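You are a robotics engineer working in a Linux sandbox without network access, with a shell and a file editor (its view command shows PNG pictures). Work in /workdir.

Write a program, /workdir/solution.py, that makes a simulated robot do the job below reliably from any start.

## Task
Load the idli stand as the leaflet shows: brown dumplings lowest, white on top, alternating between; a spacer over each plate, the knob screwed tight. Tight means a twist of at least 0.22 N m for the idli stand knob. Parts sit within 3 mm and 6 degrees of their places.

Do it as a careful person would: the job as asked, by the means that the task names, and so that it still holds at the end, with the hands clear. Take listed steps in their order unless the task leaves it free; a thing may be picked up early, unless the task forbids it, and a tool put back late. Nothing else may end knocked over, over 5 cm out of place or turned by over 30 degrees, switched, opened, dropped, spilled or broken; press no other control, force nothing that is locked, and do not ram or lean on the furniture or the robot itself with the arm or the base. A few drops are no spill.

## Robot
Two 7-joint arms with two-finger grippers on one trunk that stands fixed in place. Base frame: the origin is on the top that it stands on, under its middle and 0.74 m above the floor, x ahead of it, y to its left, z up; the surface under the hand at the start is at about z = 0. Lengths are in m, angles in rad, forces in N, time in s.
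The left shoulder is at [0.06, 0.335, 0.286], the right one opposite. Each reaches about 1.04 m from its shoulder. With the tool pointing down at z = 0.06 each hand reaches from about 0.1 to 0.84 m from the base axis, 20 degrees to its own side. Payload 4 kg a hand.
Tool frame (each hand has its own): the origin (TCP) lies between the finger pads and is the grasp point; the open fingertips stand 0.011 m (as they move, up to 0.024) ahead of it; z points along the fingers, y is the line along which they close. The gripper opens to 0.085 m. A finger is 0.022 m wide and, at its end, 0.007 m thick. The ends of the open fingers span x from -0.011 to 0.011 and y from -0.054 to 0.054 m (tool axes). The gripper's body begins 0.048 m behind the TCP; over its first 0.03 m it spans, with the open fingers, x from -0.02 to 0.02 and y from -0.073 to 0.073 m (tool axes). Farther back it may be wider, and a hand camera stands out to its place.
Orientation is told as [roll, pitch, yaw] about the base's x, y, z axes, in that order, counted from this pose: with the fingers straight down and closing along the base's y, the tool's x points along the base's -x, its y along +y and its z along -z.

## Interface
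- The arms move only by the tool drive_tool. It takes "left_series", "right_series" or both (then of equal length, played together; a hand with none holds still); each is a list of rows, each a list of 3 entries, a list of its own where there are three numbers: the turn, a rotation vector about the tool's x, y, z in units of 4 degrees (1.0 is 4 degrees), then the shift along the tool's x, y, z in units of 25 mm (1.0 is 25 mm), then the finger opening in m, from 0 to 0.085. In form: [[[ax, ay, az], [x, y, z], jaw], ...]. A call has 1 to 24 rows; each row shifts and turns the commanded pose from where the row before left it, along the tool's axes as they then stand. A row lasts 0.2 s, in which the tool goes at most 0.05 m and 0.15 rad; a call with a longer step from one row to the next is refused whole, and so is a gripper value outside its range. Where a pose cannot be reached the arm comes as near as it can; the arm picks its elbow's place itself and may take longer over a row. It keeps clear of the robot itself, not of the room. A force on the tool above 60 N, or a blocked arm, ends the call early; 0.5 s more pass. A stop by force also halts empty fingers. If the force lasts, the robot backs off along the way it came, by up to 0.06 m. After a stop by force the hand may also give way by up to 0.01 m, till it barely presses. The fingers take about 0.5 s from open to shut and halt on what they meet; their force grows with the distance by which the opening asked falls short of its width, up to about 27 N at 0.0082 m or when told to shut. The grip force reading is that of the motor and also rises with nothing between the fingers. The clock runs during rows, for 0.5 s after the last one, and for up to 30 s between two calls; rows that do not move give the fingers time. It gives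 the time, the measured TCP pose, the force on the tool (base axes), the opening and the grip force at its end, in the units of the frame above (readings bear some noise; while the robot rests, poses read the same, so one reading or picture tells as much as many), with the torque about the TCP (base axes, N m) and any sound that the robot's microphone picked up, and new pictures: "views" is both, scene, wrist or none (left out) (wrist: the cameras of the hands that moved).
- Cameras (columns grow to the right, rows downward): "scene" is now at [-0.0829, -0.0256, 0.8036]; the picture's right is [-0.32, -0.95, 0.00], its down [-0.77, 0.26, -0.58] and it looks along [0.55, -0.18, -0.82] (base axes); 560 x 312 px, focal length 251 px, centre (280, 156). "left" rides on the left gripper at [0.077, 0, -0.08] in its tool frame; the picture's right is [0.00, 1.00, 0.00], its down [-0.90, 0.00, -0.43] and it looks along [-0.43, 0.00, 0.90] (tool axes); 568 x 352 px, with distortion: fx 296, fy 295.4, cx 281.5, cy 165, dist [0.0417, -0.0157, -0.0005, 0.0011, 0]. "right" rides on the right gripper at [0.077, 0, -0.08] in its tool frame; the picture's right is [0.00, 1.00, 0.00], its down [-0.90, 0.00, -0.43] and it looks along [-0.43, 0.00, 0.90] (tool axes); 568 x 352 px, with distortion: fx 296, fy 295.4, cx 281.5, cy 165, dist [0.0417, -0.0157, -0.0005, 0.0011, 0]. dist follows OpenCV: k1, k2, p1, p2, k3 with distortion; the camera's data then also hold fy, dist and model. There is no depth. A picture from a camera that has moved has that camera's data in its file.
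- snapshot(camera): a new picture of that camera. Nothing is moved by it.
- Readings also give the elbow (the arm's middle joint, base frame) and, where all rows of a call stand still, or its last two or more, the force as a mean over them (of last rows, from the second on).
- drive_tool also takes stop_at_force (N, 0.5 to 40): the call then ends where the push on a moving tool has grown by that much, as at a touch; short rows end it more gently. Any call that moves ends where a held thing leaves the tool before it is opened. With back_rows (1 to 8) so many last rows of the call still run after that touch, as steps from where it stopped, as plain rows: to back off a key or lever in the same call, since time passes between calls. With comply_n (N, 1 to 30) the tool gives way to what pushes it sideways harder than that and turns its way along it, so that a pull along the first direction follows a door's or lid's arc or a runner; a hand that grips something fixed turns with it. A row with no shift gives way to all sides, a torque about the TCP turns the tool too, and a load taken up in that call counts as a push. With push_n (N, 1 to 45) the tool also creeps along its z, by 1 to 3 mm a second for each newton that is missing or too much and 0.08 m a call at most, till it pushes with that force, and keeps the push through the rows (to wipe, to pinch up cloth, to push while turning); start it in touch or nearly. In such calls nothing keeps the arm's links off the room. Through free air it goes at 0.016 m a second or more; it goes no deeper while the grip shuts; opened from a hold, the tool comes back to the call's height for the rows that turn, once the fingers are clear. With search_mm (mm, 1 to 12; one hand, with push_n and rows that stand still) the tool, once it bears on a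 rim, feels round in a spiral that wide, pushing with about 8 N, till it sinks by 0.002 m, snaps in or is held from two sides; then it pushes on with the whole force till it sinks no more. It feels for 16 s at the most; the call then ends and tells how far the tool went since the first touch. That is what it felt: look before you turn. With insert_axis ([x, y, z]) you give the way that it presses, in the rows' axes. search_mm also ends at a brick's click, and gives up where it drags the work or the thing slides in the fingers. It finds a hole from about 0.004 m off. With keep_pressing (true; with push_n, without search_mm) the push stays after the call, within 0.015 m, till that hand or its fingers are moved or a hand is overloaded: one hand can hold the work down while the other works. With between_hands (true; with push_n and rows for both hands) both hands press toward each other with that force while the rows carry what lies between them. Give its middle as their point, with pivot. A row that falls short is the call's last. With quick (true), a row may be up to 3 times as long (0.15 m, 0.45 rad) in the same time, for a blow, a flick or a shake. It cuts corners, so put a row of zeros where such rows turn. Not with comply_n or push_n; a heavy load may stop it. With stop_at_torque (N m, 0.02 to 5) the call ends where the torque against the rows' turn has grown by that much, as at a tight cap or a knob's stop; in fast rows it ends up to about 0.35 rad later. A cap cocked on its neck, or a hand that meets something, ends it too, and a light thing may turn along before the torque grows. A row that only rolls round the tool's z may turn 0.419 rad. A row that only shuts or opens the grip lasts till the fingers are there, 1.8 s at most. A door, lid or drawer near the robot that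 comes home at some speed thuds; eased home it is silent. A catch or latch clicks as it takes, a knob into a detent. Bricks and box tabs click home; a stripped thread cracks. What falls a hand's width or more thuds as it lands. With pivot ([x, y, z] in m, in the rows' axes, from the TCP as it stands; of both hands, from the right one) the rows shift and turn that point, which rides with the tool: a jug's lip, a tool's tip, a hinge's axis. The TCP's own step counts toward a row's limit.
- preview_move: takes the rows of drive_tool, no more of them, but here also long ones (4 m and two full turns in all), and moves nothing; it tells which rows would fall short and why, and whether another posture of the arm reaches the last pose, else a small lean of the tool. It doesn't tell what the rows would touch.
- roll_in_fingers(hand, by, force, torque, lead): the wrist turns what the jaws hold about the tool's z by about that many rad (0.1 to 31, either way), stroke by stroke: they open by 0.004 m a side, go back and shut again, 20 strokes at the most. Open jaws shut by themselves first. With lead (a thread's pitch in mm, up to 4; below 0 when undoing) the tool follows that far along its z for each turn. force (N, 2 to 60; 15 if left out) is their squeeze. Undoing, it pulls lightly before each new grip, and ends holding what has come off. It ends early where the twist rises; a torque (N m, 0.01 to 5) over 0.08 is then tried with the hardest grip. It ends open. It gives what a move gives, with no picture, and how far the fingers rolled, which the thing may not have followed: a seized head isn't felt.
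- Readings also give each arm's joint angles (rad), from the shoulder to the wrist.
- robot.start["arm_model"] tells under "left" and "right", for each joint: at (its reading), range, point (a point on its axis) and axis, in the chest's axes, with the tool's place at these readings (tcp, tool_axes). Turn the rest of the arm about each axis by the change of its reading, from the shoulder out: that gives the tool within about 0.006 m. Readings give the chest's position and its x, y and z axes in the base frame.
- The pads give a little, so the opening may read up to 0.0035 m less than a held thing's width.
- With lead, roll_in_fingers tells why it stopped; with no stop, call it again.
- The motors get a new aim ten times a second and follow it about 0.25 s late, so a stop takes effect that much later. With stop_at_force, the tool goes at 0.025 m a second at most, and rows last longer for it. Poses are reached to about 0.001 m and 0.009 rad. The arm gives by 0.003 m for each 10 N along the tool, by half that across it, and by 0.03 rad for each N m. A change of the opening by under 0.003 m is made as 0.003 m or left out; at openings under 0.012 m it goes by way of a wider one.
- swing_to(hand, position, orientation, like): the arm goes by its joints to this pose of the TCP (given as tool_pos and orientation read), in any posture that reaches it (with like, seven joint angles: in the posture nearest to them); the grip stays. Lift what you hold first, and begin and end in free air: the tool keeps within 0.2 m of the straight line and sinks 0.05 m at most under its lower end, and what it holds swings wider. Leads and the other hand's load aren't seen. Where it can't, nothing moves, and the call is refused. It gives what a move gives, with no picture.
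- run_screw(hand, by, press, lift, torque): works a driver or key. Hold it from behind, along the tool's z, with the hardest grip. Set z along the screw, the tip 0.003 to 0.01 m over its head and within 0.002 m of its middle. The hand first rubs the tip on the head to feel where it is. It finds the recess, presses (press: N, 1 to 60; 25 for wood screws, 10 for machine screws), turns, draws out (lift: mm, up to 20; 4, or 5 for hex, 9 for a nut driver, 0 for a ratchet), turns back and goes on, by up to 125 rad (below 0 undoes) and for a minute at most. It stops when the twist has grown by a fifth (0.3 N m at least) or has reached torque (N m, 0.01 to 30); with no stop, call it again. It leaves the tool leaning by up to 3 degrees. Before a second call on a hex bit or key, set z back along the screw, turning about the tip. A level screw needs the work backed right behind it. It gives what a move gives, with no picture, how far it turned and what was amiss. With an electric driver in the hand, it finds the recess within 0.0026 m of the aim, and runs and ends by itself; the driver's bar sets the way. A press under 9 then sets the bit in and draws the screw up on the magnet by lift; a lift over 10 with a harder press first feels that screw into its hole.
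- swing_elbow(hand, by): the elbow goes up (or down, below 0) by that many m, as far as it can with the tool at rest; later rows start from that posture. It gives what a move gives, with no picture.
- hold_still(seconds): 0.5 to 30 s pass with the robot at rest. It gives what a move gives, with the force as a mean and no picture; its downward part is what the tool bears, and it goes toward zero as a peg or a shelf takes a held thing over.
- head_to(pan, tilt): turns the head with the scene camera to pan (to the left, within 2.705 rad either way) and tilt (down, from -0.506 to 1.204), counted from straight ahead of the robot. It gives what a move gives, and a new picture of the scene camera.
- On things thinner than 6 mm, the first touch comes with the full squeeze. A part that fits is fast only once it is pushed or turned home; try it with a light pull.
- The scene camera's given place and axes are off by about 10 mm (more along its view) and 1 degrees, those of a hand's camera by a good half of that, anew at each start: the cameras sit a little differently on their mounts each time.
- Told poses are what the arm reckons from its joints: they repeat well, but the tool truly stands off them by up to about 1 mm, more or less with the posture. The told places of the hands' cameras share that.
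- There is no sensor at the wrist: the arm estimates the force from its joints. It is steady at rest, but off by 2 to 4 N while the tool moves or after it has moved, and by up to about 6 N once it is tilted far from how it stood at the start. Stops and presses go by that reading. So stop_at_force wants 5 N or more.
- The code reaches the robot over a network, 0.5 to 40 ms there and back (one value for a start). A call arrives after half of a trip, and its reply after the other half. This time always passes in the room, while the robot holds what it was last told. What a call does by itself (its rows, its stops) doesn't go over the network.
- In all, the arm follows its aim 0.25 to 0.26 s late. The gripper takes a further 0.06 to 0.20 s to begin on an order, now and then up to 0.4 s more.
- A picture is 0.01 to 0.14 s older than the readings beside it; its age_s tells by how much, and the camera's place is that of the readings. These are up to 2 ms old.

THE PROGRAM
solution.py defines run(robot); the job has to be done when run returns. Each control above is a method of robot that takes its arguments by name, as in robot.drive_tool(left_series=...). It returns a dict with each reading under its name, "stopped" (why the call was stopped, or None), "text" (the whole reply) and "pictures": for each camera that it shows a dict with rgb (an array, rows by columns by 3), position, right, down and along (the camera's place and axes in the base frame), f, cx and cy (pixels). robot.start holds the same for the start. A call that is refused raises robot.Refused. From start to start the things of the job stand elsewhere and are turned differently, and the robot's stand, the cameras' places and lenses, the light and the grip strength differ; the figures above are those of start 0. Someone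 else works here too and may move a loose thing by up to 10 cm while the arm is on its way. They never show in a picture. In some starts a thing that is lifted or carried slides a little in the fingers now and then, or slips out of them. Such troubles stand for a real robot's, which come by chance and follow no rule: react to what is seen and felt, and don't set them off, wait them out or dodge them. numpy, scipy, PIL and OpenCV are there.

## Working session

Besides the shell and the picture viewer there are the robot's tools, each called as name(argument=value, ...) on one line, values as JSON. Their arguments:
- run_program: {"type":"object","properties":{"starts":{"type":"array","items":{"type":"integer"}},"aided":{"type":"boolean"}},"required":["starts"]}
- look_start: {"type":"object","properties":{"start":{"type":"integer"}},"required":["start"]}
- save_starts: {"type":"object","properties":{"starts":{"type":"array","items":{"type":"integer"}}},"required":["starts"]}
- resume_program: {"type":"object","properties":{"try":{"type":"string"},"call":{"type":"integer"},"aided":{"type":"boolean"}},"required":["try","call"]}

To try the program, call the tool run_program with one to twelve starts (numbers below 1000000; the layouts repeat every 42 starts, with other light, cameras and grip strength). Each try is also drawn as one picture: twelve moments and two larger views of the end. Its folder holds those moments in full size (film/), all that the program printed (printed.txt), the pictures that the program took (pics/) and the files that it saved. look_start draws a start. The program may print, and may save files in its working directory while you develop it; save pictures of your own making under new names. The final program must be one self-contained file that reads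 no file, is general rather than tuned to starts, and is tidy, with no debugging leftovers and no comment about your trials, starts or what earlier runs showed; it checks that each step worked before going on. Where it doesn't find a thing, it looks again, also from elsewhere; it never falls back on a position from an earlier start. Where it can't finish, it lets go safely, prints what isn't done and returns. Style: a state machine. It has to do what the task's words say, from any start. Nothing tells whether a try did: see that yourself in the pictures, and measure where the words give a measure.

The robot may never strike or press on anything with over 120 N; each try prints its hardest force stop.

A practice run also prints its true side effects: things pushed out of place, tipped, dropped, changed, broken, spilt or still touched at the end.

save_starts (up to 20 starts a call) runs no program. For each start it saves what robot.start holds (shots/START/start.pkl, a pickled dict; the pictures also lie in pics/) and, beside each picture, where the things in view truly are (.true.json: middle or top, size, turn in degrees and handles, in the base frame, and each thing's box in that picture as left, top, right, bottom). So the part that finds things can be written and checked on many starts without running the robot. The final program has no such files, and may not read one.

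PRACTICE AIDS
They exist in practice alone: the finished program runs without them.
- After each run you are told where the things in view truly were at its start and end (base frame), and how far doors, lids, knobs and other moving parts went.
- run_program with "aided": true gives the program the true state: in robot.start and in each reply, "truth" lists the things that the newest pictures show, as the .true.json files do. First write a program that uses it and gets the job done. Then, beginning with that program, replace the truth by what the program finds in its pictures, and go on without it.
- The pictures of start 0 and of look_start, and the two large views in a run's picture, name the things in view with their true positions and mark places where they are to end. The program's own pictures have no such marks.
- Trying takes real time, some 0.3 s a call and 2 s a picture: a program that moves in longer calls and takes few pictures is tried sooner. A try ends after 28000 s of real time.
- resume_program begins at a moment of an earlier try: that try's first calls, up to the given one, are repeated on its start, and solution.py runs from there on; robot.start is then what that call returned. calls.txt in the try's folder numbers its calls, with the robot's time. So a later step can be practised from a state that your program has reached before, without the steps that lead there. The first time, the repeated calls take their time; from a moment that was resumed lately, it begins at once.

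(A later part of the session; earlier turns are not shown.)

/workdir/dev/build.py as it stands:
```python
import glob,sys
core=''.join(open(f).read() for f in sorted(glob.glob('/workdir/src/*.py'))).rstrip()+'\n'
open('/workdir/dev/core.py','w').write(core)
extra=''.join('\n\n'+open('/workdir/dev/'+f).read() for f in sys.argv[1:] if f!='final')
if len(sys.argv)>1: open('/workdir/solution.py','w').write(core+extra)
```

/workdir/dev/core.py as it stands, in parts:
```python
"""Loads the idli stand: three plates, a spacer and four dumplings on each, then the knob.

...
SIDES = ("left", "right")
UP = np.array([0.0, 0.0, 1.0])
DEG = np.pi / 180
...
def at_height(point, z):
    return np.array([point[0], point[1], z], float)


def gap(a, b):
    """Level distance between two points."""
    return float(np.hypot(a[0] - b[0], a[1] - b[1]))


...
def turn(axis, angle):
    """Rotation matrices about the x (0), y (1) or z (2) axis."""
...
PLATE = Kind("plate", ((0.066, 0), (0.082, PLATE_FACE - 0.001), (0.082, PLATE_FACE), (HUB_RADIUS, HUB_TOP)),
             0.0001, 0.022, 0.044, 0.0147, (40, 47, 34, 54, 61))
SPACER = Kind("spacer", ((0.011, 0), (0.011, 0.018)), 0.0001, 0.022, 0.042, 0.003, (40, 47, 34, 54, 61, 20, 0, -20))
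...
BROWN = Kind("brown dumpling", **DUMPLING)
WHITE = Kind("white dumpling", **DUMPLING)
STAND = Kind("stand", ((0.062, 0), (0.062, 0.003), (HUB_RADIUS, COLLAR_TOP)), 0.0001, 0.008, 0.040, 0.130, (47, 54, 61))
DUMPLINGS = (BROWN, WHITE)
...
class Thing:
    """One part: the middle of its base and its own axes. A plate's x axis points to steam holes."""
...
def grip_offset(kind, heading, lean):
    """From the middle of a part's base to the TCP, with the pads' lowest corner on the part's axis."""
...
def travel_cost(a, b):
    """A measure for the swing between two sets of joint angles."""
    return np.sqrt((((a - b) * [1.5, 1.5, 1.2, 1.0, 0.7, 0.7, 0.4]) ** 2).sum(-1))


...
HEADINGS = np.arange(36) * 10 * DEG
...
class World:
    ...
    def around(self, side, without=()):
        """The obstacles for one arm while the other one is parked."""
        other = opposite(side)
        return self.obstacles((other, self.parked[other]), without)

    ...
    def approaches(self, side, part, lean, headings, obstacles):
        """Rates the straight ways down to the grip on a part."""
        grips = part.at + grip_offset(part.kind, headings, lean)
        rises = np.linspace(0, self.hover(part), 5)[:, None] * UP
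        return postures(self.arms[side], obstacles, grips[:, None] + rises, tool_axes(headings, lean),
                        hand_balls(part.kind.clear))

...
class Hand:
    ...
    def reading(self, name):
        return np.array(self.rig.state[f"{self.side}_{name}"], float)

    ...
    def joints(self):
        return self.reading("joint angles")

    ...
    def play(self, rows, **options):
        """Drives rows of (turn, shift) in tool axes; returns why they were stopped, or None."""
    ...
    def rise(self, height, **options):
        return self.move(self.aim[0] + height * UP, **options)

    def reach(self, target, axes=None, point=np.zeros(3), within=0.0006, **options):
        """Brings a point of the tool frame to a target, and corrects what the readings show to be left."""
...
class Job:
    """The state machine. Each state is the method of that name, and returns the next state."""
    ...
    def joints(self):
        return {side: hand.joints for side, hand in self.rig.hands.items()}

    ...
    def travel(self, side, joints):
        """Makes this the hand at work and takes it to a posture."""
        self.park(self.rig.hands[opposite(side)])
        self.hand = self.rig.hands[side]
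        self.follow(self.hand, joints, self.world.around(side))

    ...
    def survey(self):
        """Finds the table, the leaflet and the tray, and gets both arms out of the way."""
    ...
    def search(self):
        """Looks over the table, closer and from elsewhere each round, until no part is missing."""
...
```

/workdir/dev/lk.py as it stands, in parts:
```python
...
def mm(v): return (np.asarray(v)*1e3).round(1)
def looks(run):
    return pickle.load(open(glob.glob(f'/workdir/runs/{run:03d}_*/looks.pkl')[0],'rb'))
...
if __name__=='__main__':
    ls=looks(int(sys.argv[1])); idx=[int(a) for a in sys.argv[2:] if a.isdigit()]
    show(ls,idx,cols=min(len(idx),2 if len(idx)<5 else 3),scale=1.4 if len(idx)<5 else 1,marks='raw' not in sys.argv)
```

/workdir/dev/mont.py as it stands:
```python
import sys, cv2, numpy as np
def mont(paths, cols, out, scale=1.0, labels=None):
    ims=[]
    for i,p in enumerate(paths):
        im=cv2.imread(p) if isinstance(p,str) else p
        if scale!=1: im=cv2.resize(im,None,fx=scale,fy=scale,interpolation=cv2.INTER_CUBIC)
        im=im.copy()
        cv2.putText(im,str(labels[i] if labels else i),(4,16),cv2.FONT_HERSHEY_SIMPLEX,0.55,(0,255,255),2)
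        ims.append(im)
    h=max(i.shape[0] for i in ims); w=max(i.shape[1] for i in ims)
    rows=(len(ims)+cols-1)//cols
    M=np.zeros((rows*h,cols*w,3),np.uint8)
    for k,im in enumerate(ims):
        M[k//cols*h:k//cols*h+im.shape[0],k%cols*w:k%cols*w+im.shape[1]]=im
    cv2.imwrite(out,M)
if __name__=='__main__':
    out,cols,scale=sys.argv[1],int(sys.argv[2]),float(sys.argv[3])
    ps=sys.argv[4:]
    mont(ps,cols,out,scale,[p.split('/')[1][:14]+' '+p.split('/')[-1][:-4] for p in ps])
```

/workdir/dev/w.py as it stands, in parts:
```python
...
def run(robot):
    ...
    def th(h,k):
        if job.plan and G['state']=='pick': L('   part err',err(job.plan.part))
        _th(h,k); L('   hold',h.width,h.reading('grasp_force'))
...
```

```bash
cd /workdir; cat > dev/lg.py <<'EOF'
import sys,glob,re
# lg.py RUNDIRPREFIX [before] [from] [to]
f=glob.glob(f'/workdir/runs/{sys.argv[1]}*/log.txt')[0]; n=int(sys.argv[2]) if len(sys.argv)>2 else 2
lo=int(sys.argv[3]) if len(sys.argv)>3 else 0; hi=int(sys.argv[4]) if len(sys.argv)>4 else 10**9
L=[l.rstrip() for l in open(f) if not l.startswith('recover')]
keep=set(); call=0; calls=[]
for i,l in enumerate(L):
    m=re.search(r'^\w+ \[(\d+)\]|\* (\d+)',l)
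    if m: call=int(m.group(1) or m.group(2))
    calls.append(call)
    if 'TROUBLE' in l or n>50: keep|=set(range(max(i-n,0) if n<50 else i,i+1))
last=-1
for i in sorted(keep):
    if not lo<=calls[i]<=hi: continue
    l=L[i].replace('drive_tool stopped in ','').replace('the force on the tool changed by as much as','force').replace('the held thing left the tool; the commanded','LEFT').replace(' hand)',')').replace(' dumpling','').replace('tilt0/0','')
    l=re.sub(r' +',' ',re.sub(r' t\d+ r\d+','',l)).replace('looks ','L')
    if i!=last+1: print('..')
    print(l[:170]); last=i
EOF
python3 dev/lg.py 029_start2 2 | head -70; grep -v "^recover\|^choose" runs/029_start1/log.txt | head -5 | cut -c1-200
```

```text
..
choose [55] L21-20 #0 plate right lean 47 cost 0.7 from [457.6 331.2 0. ] to [346.7 127. 22. ] -> AIM
aim [55] L21-21 top err [ 0.1 0.6 -0. ] 
pick [57] L22-22 TROUBLE the plate is not where it was []
..
check [128] L35-35 goal-truth [ 0. 0.4 -0.5] top [ 0.2 0.3 -0. ] yaw0.1 
choose [129] L36-35 #3 brown right lean 0 cost 3.3 from [322.6 -45.2 4. ] to [353.1 175.1 24. ] -> PICK
pick [129] L36-36 TROUBLE the brown is not where it was []
..
 hold 0.022 36.0
 load 62 True before [ 0.4 0.3 -0.3] after [ 0.4 0.5 -2.1] w 0.022 35.1
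carry [247] L62-62 TROUBLE the stand is not where it was []
 load 63 True before [ 0.4 0.5 -2.1] after [ 0.4 0.6 -2.5] w 0.022 35.1
 load 64 True before [ 0.2 1.2 -2.2] after [ 0.3 1.1 -2.3] w 0.022 35.9
carry [252] L64-64 TROUBLE the stand is not where it was []
..
 hold 0.022 36.2
 load 68 True before [-0.6 0.2 -0.1] after [-0.1 1. -0.2] w 0.022 35.4
carry [280] L68-68 TROUBLE the stand is not where it was []
 load 69 True before [-0.1 1. -0.2] after [-0.1 0.9 0.2] w 0.022 35.4
 load 70 True before [1.2 0.8 0.7] after [0.9 1. 0.3] w 0.022 35.9
carry [285] L70-70 TROUBLE the stand is not where it was []
..
 hold 0.0212 35.4
 load 74 True before [ 0.5 -1.1 0.1] tilt0/1 after [ 0.6 0.3 -0. ] tilt0/1 w 0.0212 35.8
carry [309] L74-74 TROUBLE the stand is not where it was []
 load 75 True before [ 0.6 0.3 -0. ] tilt0/1 after [ 0.5 0.4 -0.1] tilt0/1 w 0.0212 35.8
 load 76 True before [ 0.5 1.4 -0.6] after [ 0.4 1.1 -0.4] w 0.0212 35.0
carry [314] L76-76 TROUBLE the stand is not where it was []
..
 hold 0.022 35.5
 load 86 True before [ 0.2 -0.3 -0.3] after [-0.4 1.2 -3.1] w 0.022 36.2
carry [345] L86-86 TROUBLE the stand is not where it was []
 load 87 True before [-0.4 1.2 -3.1] after [-0.5 1.2 -3.5] w 0.022 36.2
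 load 88 True before [-0.1 0.9 -2.8] after [-0.1 0.6 -3. ] w 0.022 35.7
carry [350] L88-88 TROUBLE the stand is not where it was []
..
 hold 0.022 35.9
 load 92 True before [ 0.4 -0.2 -0.8] after [-0.1 1. -3. ] w 0.022 36.0
carry [368] L92-92 TROUBLE the stand is not where it was []
 load 93 True before [-1.1 1. -3. ] after [-1.1 1. -3.2] w 0.022 36.0
 load 94 True before [-0.5 1. -2.9] after [-0.3 1.2 -3.4] w 0.022 35.8
carry [373] L94-94 TROUBLE the stand is not where it was []
..
check [418] L105-105 goal-truth [-2.2 0.5 -0. ] top [-0.2 0.5 0. ] yaw0.3 
choose [419] L106-105 #8 brown right lean 10 cost 4.1 from [355.7 17.4 0. ] to [385.1 164.9 68. ] -> PICK
pick [419] L106-106 TROUBLE the brown is not where it was []
..
 hold 0.0324 0.0
 load 117 False before [ 70.4 -58.3 118.7] after [ 70.4 -58.3 118.7] w 0.0324 0.1
carry [497] L117-117 TROUBLE the white does not sit in the fingers as it did []
 load 118 False before [ 70.4 -58.3 118.7] after [ 70.4 -58.3 118.7] w 0.0324 0.1
check [503] L119-121 TROUBLE white of tier 2 is not seen in its place []
..
choose [535] L126-125 #12 plate left lean 40 cost 1.0 from [279.8 637.3 0. ] to [356.4 130.2 110. ] -> AIM
aim [535] L126-126 top err [-0.3 0.4 0. ] yaw0.3 
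pick [540] L127-127 TROUBLE the plate is not where it was []
..
 * 686 row 10 (right): force [148.2 182.4 33.2] F [-0.3, -0.8, 0.5] Tz 0.17 w 0.0356 35.4
choose [690] L151-150 #18 knob right lean 0 cost 2.0 from [146.1 182.7 0. ] to [356.9 129.1 154. ] -> PICK
pick [690] L151-151 TROUBLE the knob is not where it was []
..
 hold 0.0356 35.8
 hold 0.0356 35.4
screw [705] L154-153 TROUBLE the right hand did not get there (it fell short) []
survey [0] looks 0-1 t29 r16 table [307. 193.   0.] 270 leaflet [634.5 153.    0. ] tray [334.5 -62.4   0. ] 86
search [12] looks 2-9 TROUBLE no free way for the right arm []
search [31] looks 10-21 TROUBLE no free way for the right arm []
search [58] looks 22-33 TROUBLE no free way for the right arm []
search [84] looks 34-45 TROUBLE no free way for the right arm []
```

```bash
cd /workdir; sed -i 's|^def looks(run):|def looks(run):\n    if isinstance(run,str): return pickle.load(open(glob.glob(f"/workdir/runs/{run}*/looks.pkl")[0],"rb"))|; s|looks(int(sys.argv\[1\]))|looks(int(sys.argv[1]) if sys.argv[1].isdigit() else sys.argv[1])|' dev/lk.py; python3 dev/lk.py 029_start2 22 36 62 106 116 117 127 151 149
```

```text
(no output)
```

View /workdir/dev/m1.png

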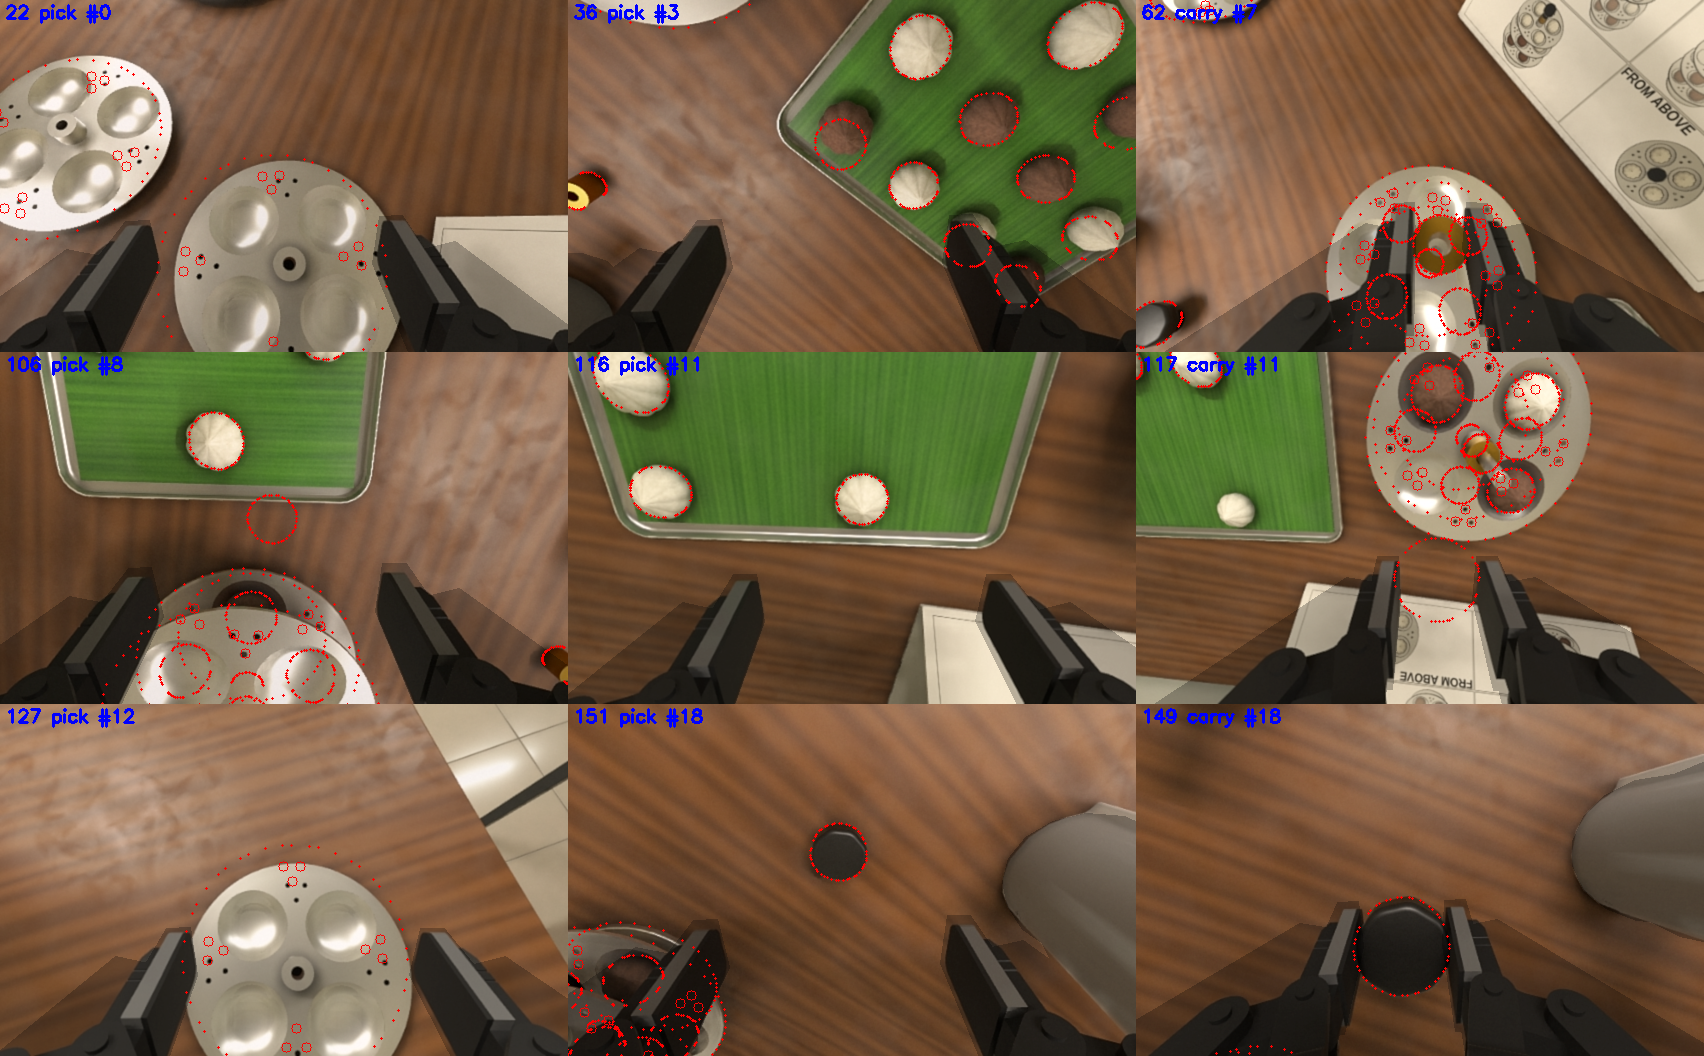

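```bash
cd /workdir; for r in 028_start4 029_start2 029_start3 029_start6; do echo $r; grep -A1 "part err" runs/$r/log.txt | grep -B1 "hold 0.03[1-4]" | grep -v "^--" | paste - - | sed 's/part err//; s/tilt0.0//; s/hold//' | tr -s ' \t' ' ' | paste - - - ; done; python3 dev/lg.py 029_start2 99 485 530 | cut -c1-150; grep -i "broken\|crack\|heard" runs/029_start2/log.txt | head
```

```text
028_start4
 [ 0.6 -1. -0.5] 0.0336 1.5	 [ 0.9 -1.3 -0.5] 0.0332 2.0	 [ 0.4 -0.5 -0.5] 0.0332 2.0
 [ 0.2 -1.6 -0.5] 0.0332 1.8	 [-0.2 -1.5 -0.5] 0.0336 1.0	 [-0.1 -0.8 -0.5] 0.0328 1.8
 [-0.1 -1.5 -0.5] 0.0336 2.0	 [ 0.7 -1.4 -0.5] 0.0328 1.6	 [-0.1 -1.1 -0.5] 0.0336 2.1
 [ 0. -1.1 -0.5] 0.0332 1.5	 [ 0.2 -0.7 -0.5] 0.0328 2.4	 [ 0.4 -0.6 -0.5] 0.0328 2.4
 [ 3.4 2.4 -0.5] 0.0332 1.3		
029_start2
 [-0.3 0.9 -0.5] 0.0324 2.7	 [-0.1 1.6 -0.5] 0.032 2.2	 [ 0.1 0.8 -0.5] 0.0324 2.8
 [-0.1 1.2 -0.5] 0.0328 1.7	 [ 0.2 0.9 -0.5] 0.0324 2.8	 [-0.9 0.2 -0.5] 0.0328 2.9
 [134.6 20. -0.5] 0.0324 0.4	 [ 0.4 0.6 -0.5] 0.032 2.4	
029_start3
 [ 0.7 0.5 -0.5] 0.0336 1.8	 [-7.2 -2.1 -0.5] 0.0336 1.3	 [ 5.7 1.5 -0.5] 0.0324 16.6
 [ 4.7 3.4 -0.5] 0.0333 1.3	 [ 0.1 0.3 -0.5] 0.0336 1.6	 [ 0.3 0.1 -0.5] 0.0333 1.2
 [ 0.6 0.4 -0.5] 0.0333 1.0	 [ 0.3 0.4 -0.5] 0.0336 1.6	 [ 0.2 0.3 -0.5] 0.0336 0.8
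 [ 0. 0.3 -0.5] 0.0324 7.5	 [-0. 0.1 -0.5] 0.0333 1.3	 [ 0.8 1. -0.5] 0.0327 1.0
 [-139.1 59.4 -0.5] 0.0312 4.8	 [-67.3 -4.3 -0.5] 0.0324 7.6	 [ 0.4 -0.3 -0.5] 0.0336 0.8
 [-66. -3.4 -0.5] 0.0336 0.9	 [ 0.4 0.4 -0.5] 0.0333 1.1	
029_start6
 [-0.3 0.2 -0.5] 0.0335 1.3	 [-0.7 -0.1 -0.5] 0.0335 1.5	 [-1.5 -1.3 3.5] tilt0/135 0.0341 1.4
 [-0.4 0.3 -0.5] 0.0333 1.4	 [-0. 0. -0.5] 0.0335 1.3	 [-4.1 -4.1 -0.5] 0.0335 1.0
 [-1.2 -0.5 -0.5] 0.0335 1.2	 [ 0.5 -1. -0.5] 0.0325 0.3	 [-0.2 0.3 -0.5] 0.0325 9.2
 [ 0.1 -0.9 -0.5] 0.0325 1.3	 [ 20.4 133.9 -0.5] 0.0333 1.5	 [-66.7 8.5 -0.5] 0.032 7.1
 [-66.3 8.6 -0.5] 0.0335 1.4	 [ 0.2 -0.6 -0.5] 0.0333 1.5	
..
check [485] L115-115 goal-truth [-0.5 0.2 -0.5] top [-0.1 0.7 0. ] yaw0.3 
choose [486] L116-115 #11 white left lean 0 cost 2.3 from [475.6 -88.6 4. ] to [391.3 100.3 68. ] -> PICK
 part err [133.9 17.9 -0.5] 
 * 494 row 2 (left): LEFT p [475.6 -88.4 39.5] F [0.4, -0.2, 0.8] Tz 0.07 w 0.0331 0.2
 * 496 row 2 (left): LEFT p [475.6 -88.5 39.9] F [0.1, -0.1, 0.6] Tz 0.05 w 0.0324 0.0
 hold 0.0324 0.0
 load 117 False before [ 70.4 -58.3 118.7] after [ 70.4 -58.3 118.7] w 0.0324 0.1
carry [497] L117-117 TROUBLE the white does not sit in the fingers as it did []
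 load 118 False before [ 70.4 -58.3 118.7] after [ 70.4 -58.3 118.7] w 0.0324 0.1
check [503] L119-121 TROUBLE white of tier 2 is not seen in its place []
choose [511] L122-121 #11 white left lean 0 cost 2.3 from [475.9 -89.1 4. ] to [391.3 100.3 68. ] -> SEARCH
search [511] L122-122 lacking [0, 0, 0, 0, 0]
choose [513] L123-122 #11 white right lean 0 cost 2.3 from [476. -86.9 4. ] to [391.5 100.1 68. ] -> PICK
 part err [134.6 20. -0.5] 
 hold 0.0324 0.4
 load 124 True before [ 69.9 -58.7 119.1] after [ 70.4 -57.6 118.6] w 0.0324 0.6
carry [527] L124-124 top err [0.4 1.3 0. ] yaw0.2 
```

```bash
cd /workdir; cat > dev/xb.py <<'EOF'
_KINDS={'idli stand foot':STAND,'idli plate':PLATE,'brass spacer':SPACER,'ragi dumpling':BROWN,'rice dumpling':WHITE}
def _thing(t):
    k=_KINDS[t['name']]; th=Thing(k,at_height(t['centre'],0 if k is STAND else t['centre'][2]-k.height/2),turn(2,np.radians(t['yaw']))); th.raw=t; return th
def mm(v): return (np.asarray(v)*1e3).round(1)
def truth_of(robot):
    return [_thing(t) for t in robot.snapshot(camera='scene')['truth'] if t['name'] in _KINDS]
def setup(robot):
    np.set_printoptions(precision=1,suppress=True,linewidth=200)
    job=Job(robot); job.survey(); W=job.world
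    T=truth_of(robot); W.loose=[t for t in T if t.kind is not STAND]+[p for p in W.loose if all(gap(p.at,t.at)>0.03 for t in T)]
    W.stand=next((t for t in T if t.kind is STAND),W.stand)
    return job,W
def over(job,part,side,leans=(0,10,-10,20)):
    W=job.world
    for lean in np.multiply(leans,DEG):
        r=W.approaches(side,part,lean,HEADINGS,W.around(side,[part]))
        c=np.nan_to_num(r.cost+0.2*travel_cost(r.joints,job.rig.hands[side].joints),nan=np.inf)
        if c.min()<6:
            i,k=np.unravel_index(c.argmin(),c.shape); job.travel(side,r.joints[i,k]); return part.at+grip_offset(part.kind,HEADINGS[i],lean)
EOF
cat > dev/x4.py <<'EOF'
def run(robot):
    log=open('log.txt','w',buffering=1); job,W=setup(robot)
    D=[p for p in W.loose if p.kind in DUMPLINGS]
    finals=[0.035,0.0345,0.034,0.0335,0.033,0.0325]
    for n,p in enumerate(D):
        side='left' if n>=6 else 'right'; f=finals[n%6]
        g=over(job,p,side)
        if g is None: continue
        h=job.hand; h.opening=0.048; h.reach(g+0.03*UP); h.reach(g,step=0.008)
        out=[]
        def st(o,rows=2):
            h.opening=o; s=h.play([(np.zeros(3),np.zeros(3))]*rows); out.append(f"{o*1e3:.1f}:{h.width*1e3:.1f}/{h.reading('grasp_force'):.1f}{'!' if s else ''}")
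        st(f+0.007); st(f+0.0035); st(f); st(f); st(f,4)
        s=h.rise(0.015,step=0.005); out.append(f"up {h.width*1e3:.1f}/{h.reading('grasp_force'):.1f}{'!' if s else ''}")
        t=min((_thing(t) for t in robot.snapshot(camera=side)['truth'] if t['name'] in _KINDS),key=lambda t:gap(t.at,p.at)); out.append(f'z{t.at[2]*1e3:.0f}')
        h.rise(-0.015,step=0.005)
        st(f+0.007); st(f+0.0035); st(f,5); st(0.048); h.rise(0.09)
        print(side[0],p.kind.name[0],mm(p.at[:2]),*out,file=log)
    for side in SIDES:
        h=job.rig.hands[side]; out=[]
        for o in (0.04,0.0365,0.033,0.04,0.0375,0.034): st(o,4)
        print(side,'empty',*out,file=log)
EOF
python3 dev/build.py xb.py x4.py
```

```text
(no output)
```

run_program(starts=[2,3], aided=true)

```text
start 2: the program ran to its end; ended at 298 s after 231 calls; force stops 0; side effects: idli dumpling5 broken; picture: runs/030_start2/film.png
truly, at the start (base frame, m): idli stand foot middle [0.357, 0.129, 0.081], turned -96.0 degrees; idli plate middle [0.266, 0.371, 0.013], turned -88.0 degrees; brass spacer middle [0.214, 0.168, 0.009], turned 59.0 degrees; ragi dumpling middle [0.333, -0.04, 0.021], turned -83.0 degrees; ragi dumpling middle [0.409, -0.098, 0.021], turned -46.0 degrees; ragi dumpling middle [0.485, -0.157, 0.021], turned -9.0 degrees; ragi dumpling middle [0.359, -0.242, 0.021], turned 28.0 degrees; idli plate middle [0.47, 0.33, 0.013], turned -70.0 degrees; brass spacer middle [0.257, 0.049, 0.009], turned -88.0 degrees; ragi dumpling middle [0.468, -0.022, 0.021], turned 65.0 degrees; rice dumpling middle [0.342, -0.107, 0.021], turned 102.0 degrees; ragi dumpling middle [0.418, -0.166, 0.021], turned 139.0 degrees; rice dumpling middle [0.494, -0.224, 0.021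], turned 176.0 degrees; idli plate middle [0.295, 0.633, 0.013], turned 159.0 degrees; brass spacer middle [0.15, 0.051, 0.009], turned 4.0 degrees; rice dumpling middle [0.4, -0.031, 0.021], turned -147.0 degrees
truly, at the end (base frame, m): idli stand foot middle [0.357, 0.129, 0.081], turned -96.0 degrees; idli plate middle [0.266, 0.371, 0.013], turned -88.0 degrees; brass spacer middle [0.214, 0.168, 0.009], turned 59.0 degrees; ragi dumpling middle [0.333, -0.04, 0.021], turned -84.0 degrees; ragi dumpling middle [0.409, -0.098, 0.021], turned -46.0 degrees; ragi dumpling middle [0.359, -0.242, 0.021], turned 28.0 degrees; idli plate middle [0.47, 0.33, 0.013], turned -70.0 degrees; brass spacer middle [0.257, 0.049, 0.009], turned -88.0 degrees; ragi dumpling middle [0.467, -0.022, 0.021], turned 65.0 degrees; rice dumpling middle [0.342, -0.107, 0.021], turned 104.0 degrees; ragi dumpling middle [0.418, -0.165, 0.021], turned 140.0 degrees; idli plate middle [0.295, 0.633, 0.013], turned 159.0 degrees; brass spacer middle [0.15, 0.051, 0.009], turned 4.0 degrees; rice dumpling middle [0.4, -0.031, 0.021], turned -146.0 degrees; rice dumpling middle [0.475, -0.094, 0.021], turned -112.0 degrees; rice dumpling middle [0.348, -0.182, 0.021], turned -68.0 degrees

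start 3: the program ran to its end; ended at 295 s after 233 calls; force stops 0; side effects: none; picture: runs/030_start3/film.png
truly, at the start (base frame, m): idli stand foot middle [0.271, 0.196, 0.081], turned 176.0 degrees; idli plate middle [0.203, 0.394, 0.013], turned -93.0 degrees; ragi dumpling middle [0.271, -0.004, 0.021], turned -87.0 degrees; ragi dumpling middle [0.343, -0.068, 0.021], turned -50.0 degrees; ragi dumpling middle [0.415, -0.132, 0.021], turned -13.0 degrees; ragi dumpling middle [0.283, -0.208, 0.021], turned 24.0 degrees; idli plate middle [0.42, 0.38, 0.013], turned -70.0 degrees; ragi dumpling middle [0.407, 0.004, 0.021], turned 61.0 degrees; rice dumpling middle [0.275, -0.072, 0.021], turned 98.0 degrees; ragi dumpling middle [0.347, -0.136, 0.021], turned 135.0 degrees; rice dumpling middle [0.419, -0.199, 0.021], turned 172.0 degrees; idli plate middle [0.403, 0.641, 0.013], turned 166.0 degrees; rice dumpling middle [0.339, 0.0, 0.021], turned -151.0 degrees; rice dumpling middle [0.411, -0.064, 0.021], turned -114.0 degrees; rice dumpling middle [0.279, -0.14, 0.021], turned -77.0 degrees; rice dumpling middle [0.351, -0.204, 0.021], turned -40.0 degrees
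truly, at the end (base frame, m): idli stand foot middle [0.271, 0.196, 0.081], turned 176.0 degrees; idli plate middle [0.203, 0.394, 0.013], turned -93.0 degrees; brass spacer middle [0.136, 0.169, 0.009], turned -122.0 degrees; ragi dumpling middle [0.271, -0.004, 0.021], turned -86.0 degrees; ragi dumpling middle [0.343, -0.068, 0.021], turned -50.0 degrees; ragi dumpling middle [0.283, -0.208, 0.021], turned 25.0 degrees; idli plate middle [0.42, 0.38, 0.013], turned -70.0 degrees; brass spacer middle [0.117, 0.04, 0.009], turned -86.0 degrees; ragi dumpling middle [0.407, 0.004, 0.021], turned 62.0 degrees; rice dumpling middle [0.275, -0.072, 0.021], turned 98.0 degrees; ragi dumpling middle [0.346, -0.136, 0.021], turned 135.0 degrees; idli plate middle [0.403, 0.641, 0.013], turned 166.0 degrees; brass spacer middle [0.036, 0.121, 0.009], turned 160.0 degrees; rice dumpling middle [0.339, 0.0, 0.021], turned -151.0 degrees; rice dumpling middle [0.414, -0.057, 0.021], turned -112.0 degrees; rice dumpling middle [0.282, -0.134, 0.021], turned -76.0 degrees
```

```bash
cd /workdir; cat runs/030_start2/log.txt; cat runs/030_start3/log.txt
```

```text
r b [333. -40.] 42.0:41.9/0.1 38.5:38.0/0.1 35.0:35.3/0.1 35.0:35.3/0.2 35.0:35.3/0.4 up 35.3/0.0 z5 42.0:42.5/0.2 38.5:38.3/0.2 35.0:35.3/0.1 48.0:48.4/0.0
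r b [409. -98.] 41.5:41.2/0.0 38.0:38.3/0.0 34.5:34.4/0.1 34.5:34.4/1.1 34.5:34.4/0.5 up 34.4/1.4 z19 41.5:41.6/0.1 38.0:38.3/0.1 34.5:34.7/0.7 48.0:48.8/0.0
r b [ 485. -157.] 41.0:40.9/0.0 37.5:37.6/0.1 34.0:34.0/0.9 34.0:34.0/0.7 34.0:34.0/0.7 up 34.0/1.1 z19 41.0:40.9/0.1 37.5:38.0/0.2 34.0:34.0/1.0 48.0:48.1/0.1
r b [ 359. -242.] 40.5:41.2/0.1 37.0:37.3/0.0 33.5:33.1/2.6 33.5:33.1/1.7 33.5:33.1/1.4 up 33.1/1.6 z19 40.5:40.9/0.0 37.0:36.7/0.0 33.5:33.1/1.8 48.0:47.5/0.0
r b [468. -22.] 40.0:40.0/0.1 36.5:36.7/0.0 33.0:33.1/1.1 33.0:33.7/1.1 33.0:33.7/1.9 up 33.1/1.6 z19 40.0:40.0/0.1 36.5:36.0/0.2 33.0:32.8/1.2 48.0:48.4/0.1
r w [ 342. -107.] 39.5:39.2/0.1 36.0:36.4/0.0 32.5:32.8/2.0 32.5:32.8/0.9 32.5:32.8/1.2 up 32.8/0.9 z19 39.5:39.6/0.0 36.0:35.6/0.1 32.5:32.8/0.1! 48.0:48.1/0.0
l b [ 418. -166.] 42.0:42.5/0.0 38.5:38.3/0.0 35.0:35.6/0.4 35.0:35.6/0.4 35.0:35.6/0.3 up 35.6/0.3 z19 42.0:42.5/0.0 38.5:38.3/0.1 35.0:35.6/0.1 48.0:48.4/0.0
l w [ 494. -224.] 41.5:41.6/0.1 38.0:38.3/0.0 34.5:34.7/1.2 34.5:34.7/0.9 34.5:34.7/1.0 up 34.7/1.2 z19 41.5:41.6/0.0 38.0:37.6/0.0 34.5:35.3/0.5 48.0:48.1/0.0
l w [400. -31.] 41.0:40.9/0.0 37.5:38.0/0.1 34.0:34.4/0.9 34.0:34.4/1.2 34.0:34.4/1.0 up 34.4/0.8 z19 41.0:41.2/0.0 37.5:37.3/0.0 34.0:34.7/0.9 48.0:48.4/0.0
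l w [467.9 -92.9] 40.5:40.3/0.1 37.0:37.6/0.1 33.5:32.4/2.6 33.5:32.4/1.4 33.5:32.4/2.1 up 32.4/1.9 z5 40.5:40.0/0.1 37.0:37.3/0.1 33.5:33.7/0.8 48.0:48.4/0.1
l w [ 420.4 -238.4] 40.0:40.3/0.0 36.5:36.4/0.1 33.0:32.4/2.1 33.0:32.4/1.6 33.0:32.4/2.0 up 32.4/1.9 z5 40.0:40.0/0.1 36.5:36.0/0.1 33.0:33.7/0.1! 48.0:48.4/0.1
l w [ 342.5 -180.6] 39.5:39.6/0.0 36.0:36.4/0.1 32.5:32.4/2.2 32.5:32.4/1.9 32.5:32.4/2.4 up 32.4/1.2 z5 39.5:39.2/0.1 36.0:36.0/0.1 32.5:32.8/1.2 48.0:48.4/0.0
left empty 40.0:40.3/0.1 36.5:36.4/0.0 33.0:32.8/0.0 40.0:40.9/0.0 37.5:37.6/0.1 34.0:33.7/0.0
right empty 40.0:40.0/0.1 36.5:36.7/0.1 33.0:32.8/0.1 40.0:40.0/0.0 37.5:36.7/0.1 34.0:34.0/0.0
r b [271.  -4.] 42.0:42.0/0.1 38.5:38.1/0.1 35.0:35.7/0.6 35.0:35.7/0.3 35.0:35.7/1.5 up 35.7/0.1 z19 42.0:42.3/0.1 38.5:38.4/0.0 35.0:35.7/0.4 48.0:48.3/0.1
r b [343. -68.] 41.5:41.7/0.0 38.0:38.4/0.1 34.5:34.8/0.8 34.5:34.8/0.5 34.5:34.8/0.5 up 34.8/0.7 z19 41.5:41.7/0.1 38.0:37.5/0.1 34.5:34.8/0.0! 48.0:48.0/0.0
r b [ 415. -132.] 41.0:40.8/0.0 37.5:38.1/0.0 34.0:34.5/1.4 34.0:34.5/1.2 34.0:34.5/1.2 up 34.5/0.5 z19 41.0:41.1/0.0 37.5:37.2/0.2 34.0:34.5/0.7 48.0:48.3/0.1
r b [ 283. -208.] 40.5:40.5/0.0 37.0:37.5/0.1 33.5:33.9/0.8 33.5:33.9/0.4 33.5:33.9/1.0 up 33.9/0.8 z19 40.5:40.8/0.1 37.0:36.9/0.0 33.5:33.9/0.4 48.0:48.0/0.0
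r b [407.   4.] 40.0:39.9/0.0 36.5:36.9/0.1 33.0:33.6/1.3 33.0:33.6/1.3 33.0:33.6/0.9 up 33.6/1.3 z19 40.0:40.5/0.0 36.5:36.3/0.1 33.0:31.2/3.5 48.0:47.7/0.1
r w [275. -72.] 39.5:39.9/0.1 36.0:36.0/0.8 32.5:32.7/1.5 32.5:32.7/2.1 32.5:32.7/1.8 up 32.7/1.6 z19 39.5:39.6/0.0 36.0:36.3/0.1 32.5:33.3/1.8 48.0:48.0/0.1
l b [ 347. -136.] 42.0:42.3/0.1 38.5:38.4/0.0 35.0:35.1/0.0 35.0:35.1/0.1 35.0:35.1/0.1 up 35.1/0.0 z5 42.0:42.3/0.1 38.5:38.4/0.0 35.0:35.1/0.0 48.0:48.3/0.0
l w [ 419. -199.] 41.5:41.1/0.0 38.0:38.4/0.1 34.5:34.5/0.6 34.5:34.8/0.6 34.5:34.8/0.9 up 34.8/0.7 z19 41.5:41.7/0.1 38.0:38.4/0.1 34.5:34.8/0.9 48.0:47.7/0.0
l w [339.   0.] 41.0:40.8/0.1 37.5:37.5/0.1 34.0:33.9/1.5 34.0:33.9/0.9 34.0:33.9/1.0 up 33.9/0.9 z19 41.0:41.1/0.1 37.5:38.1/0.2 34.0:34.5/1.1 48.0:48.3/0.1
l w [412.3 -56.8] 40.5:40.5/0.0 37.0:37.2/0.0 33.5:33.6/1.1 33.5:33.6/1.3 33.5:33.6/1.4 up 33.6/0.8 z5 40.5:40.8/0.2 37.0:36.9/0.0 33.5:33.9/0.1 48.0:48.0/0.0
l w [ 353.  -196.9] 40.0:39.9/0.0 36.5:36.9/0.1 33.0:33.3/1.4 33.0:33.3/1.5 33.0:33.3/0.7 up 33.3/1.5 z5 40.0:40.5/0.0 36.5:36.3/0.1 33.0:30.9/3.6 48.0:47.7/0.0
l w [ 280.9 -133.3] 39.5:39.6/0.0 36.0:36.0/0.8 32.5:32.7/1.9 32.5:32.7/1.8 32.5:32.7/1.7 up 32.7/2.0 z5 39.5:39.6/0.0 36.0:36.3/0.0 32.5:33.3/1.2 48.0:48.0/0.0
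left empty 40.0:39.9/0.1 36.5:36.9/0.1 33.0:32.7/0.1 40.0:39.9/0.0 37.5:36.9/0.0 34.0:33.9/0.1
right empty 40.0:39.9/0.0 36.5:37.2/0.0 33.0:33.3/0.0 40.0:39.9/0.1 37.5:37.2/0.1 34.0:33.9/0.0
```

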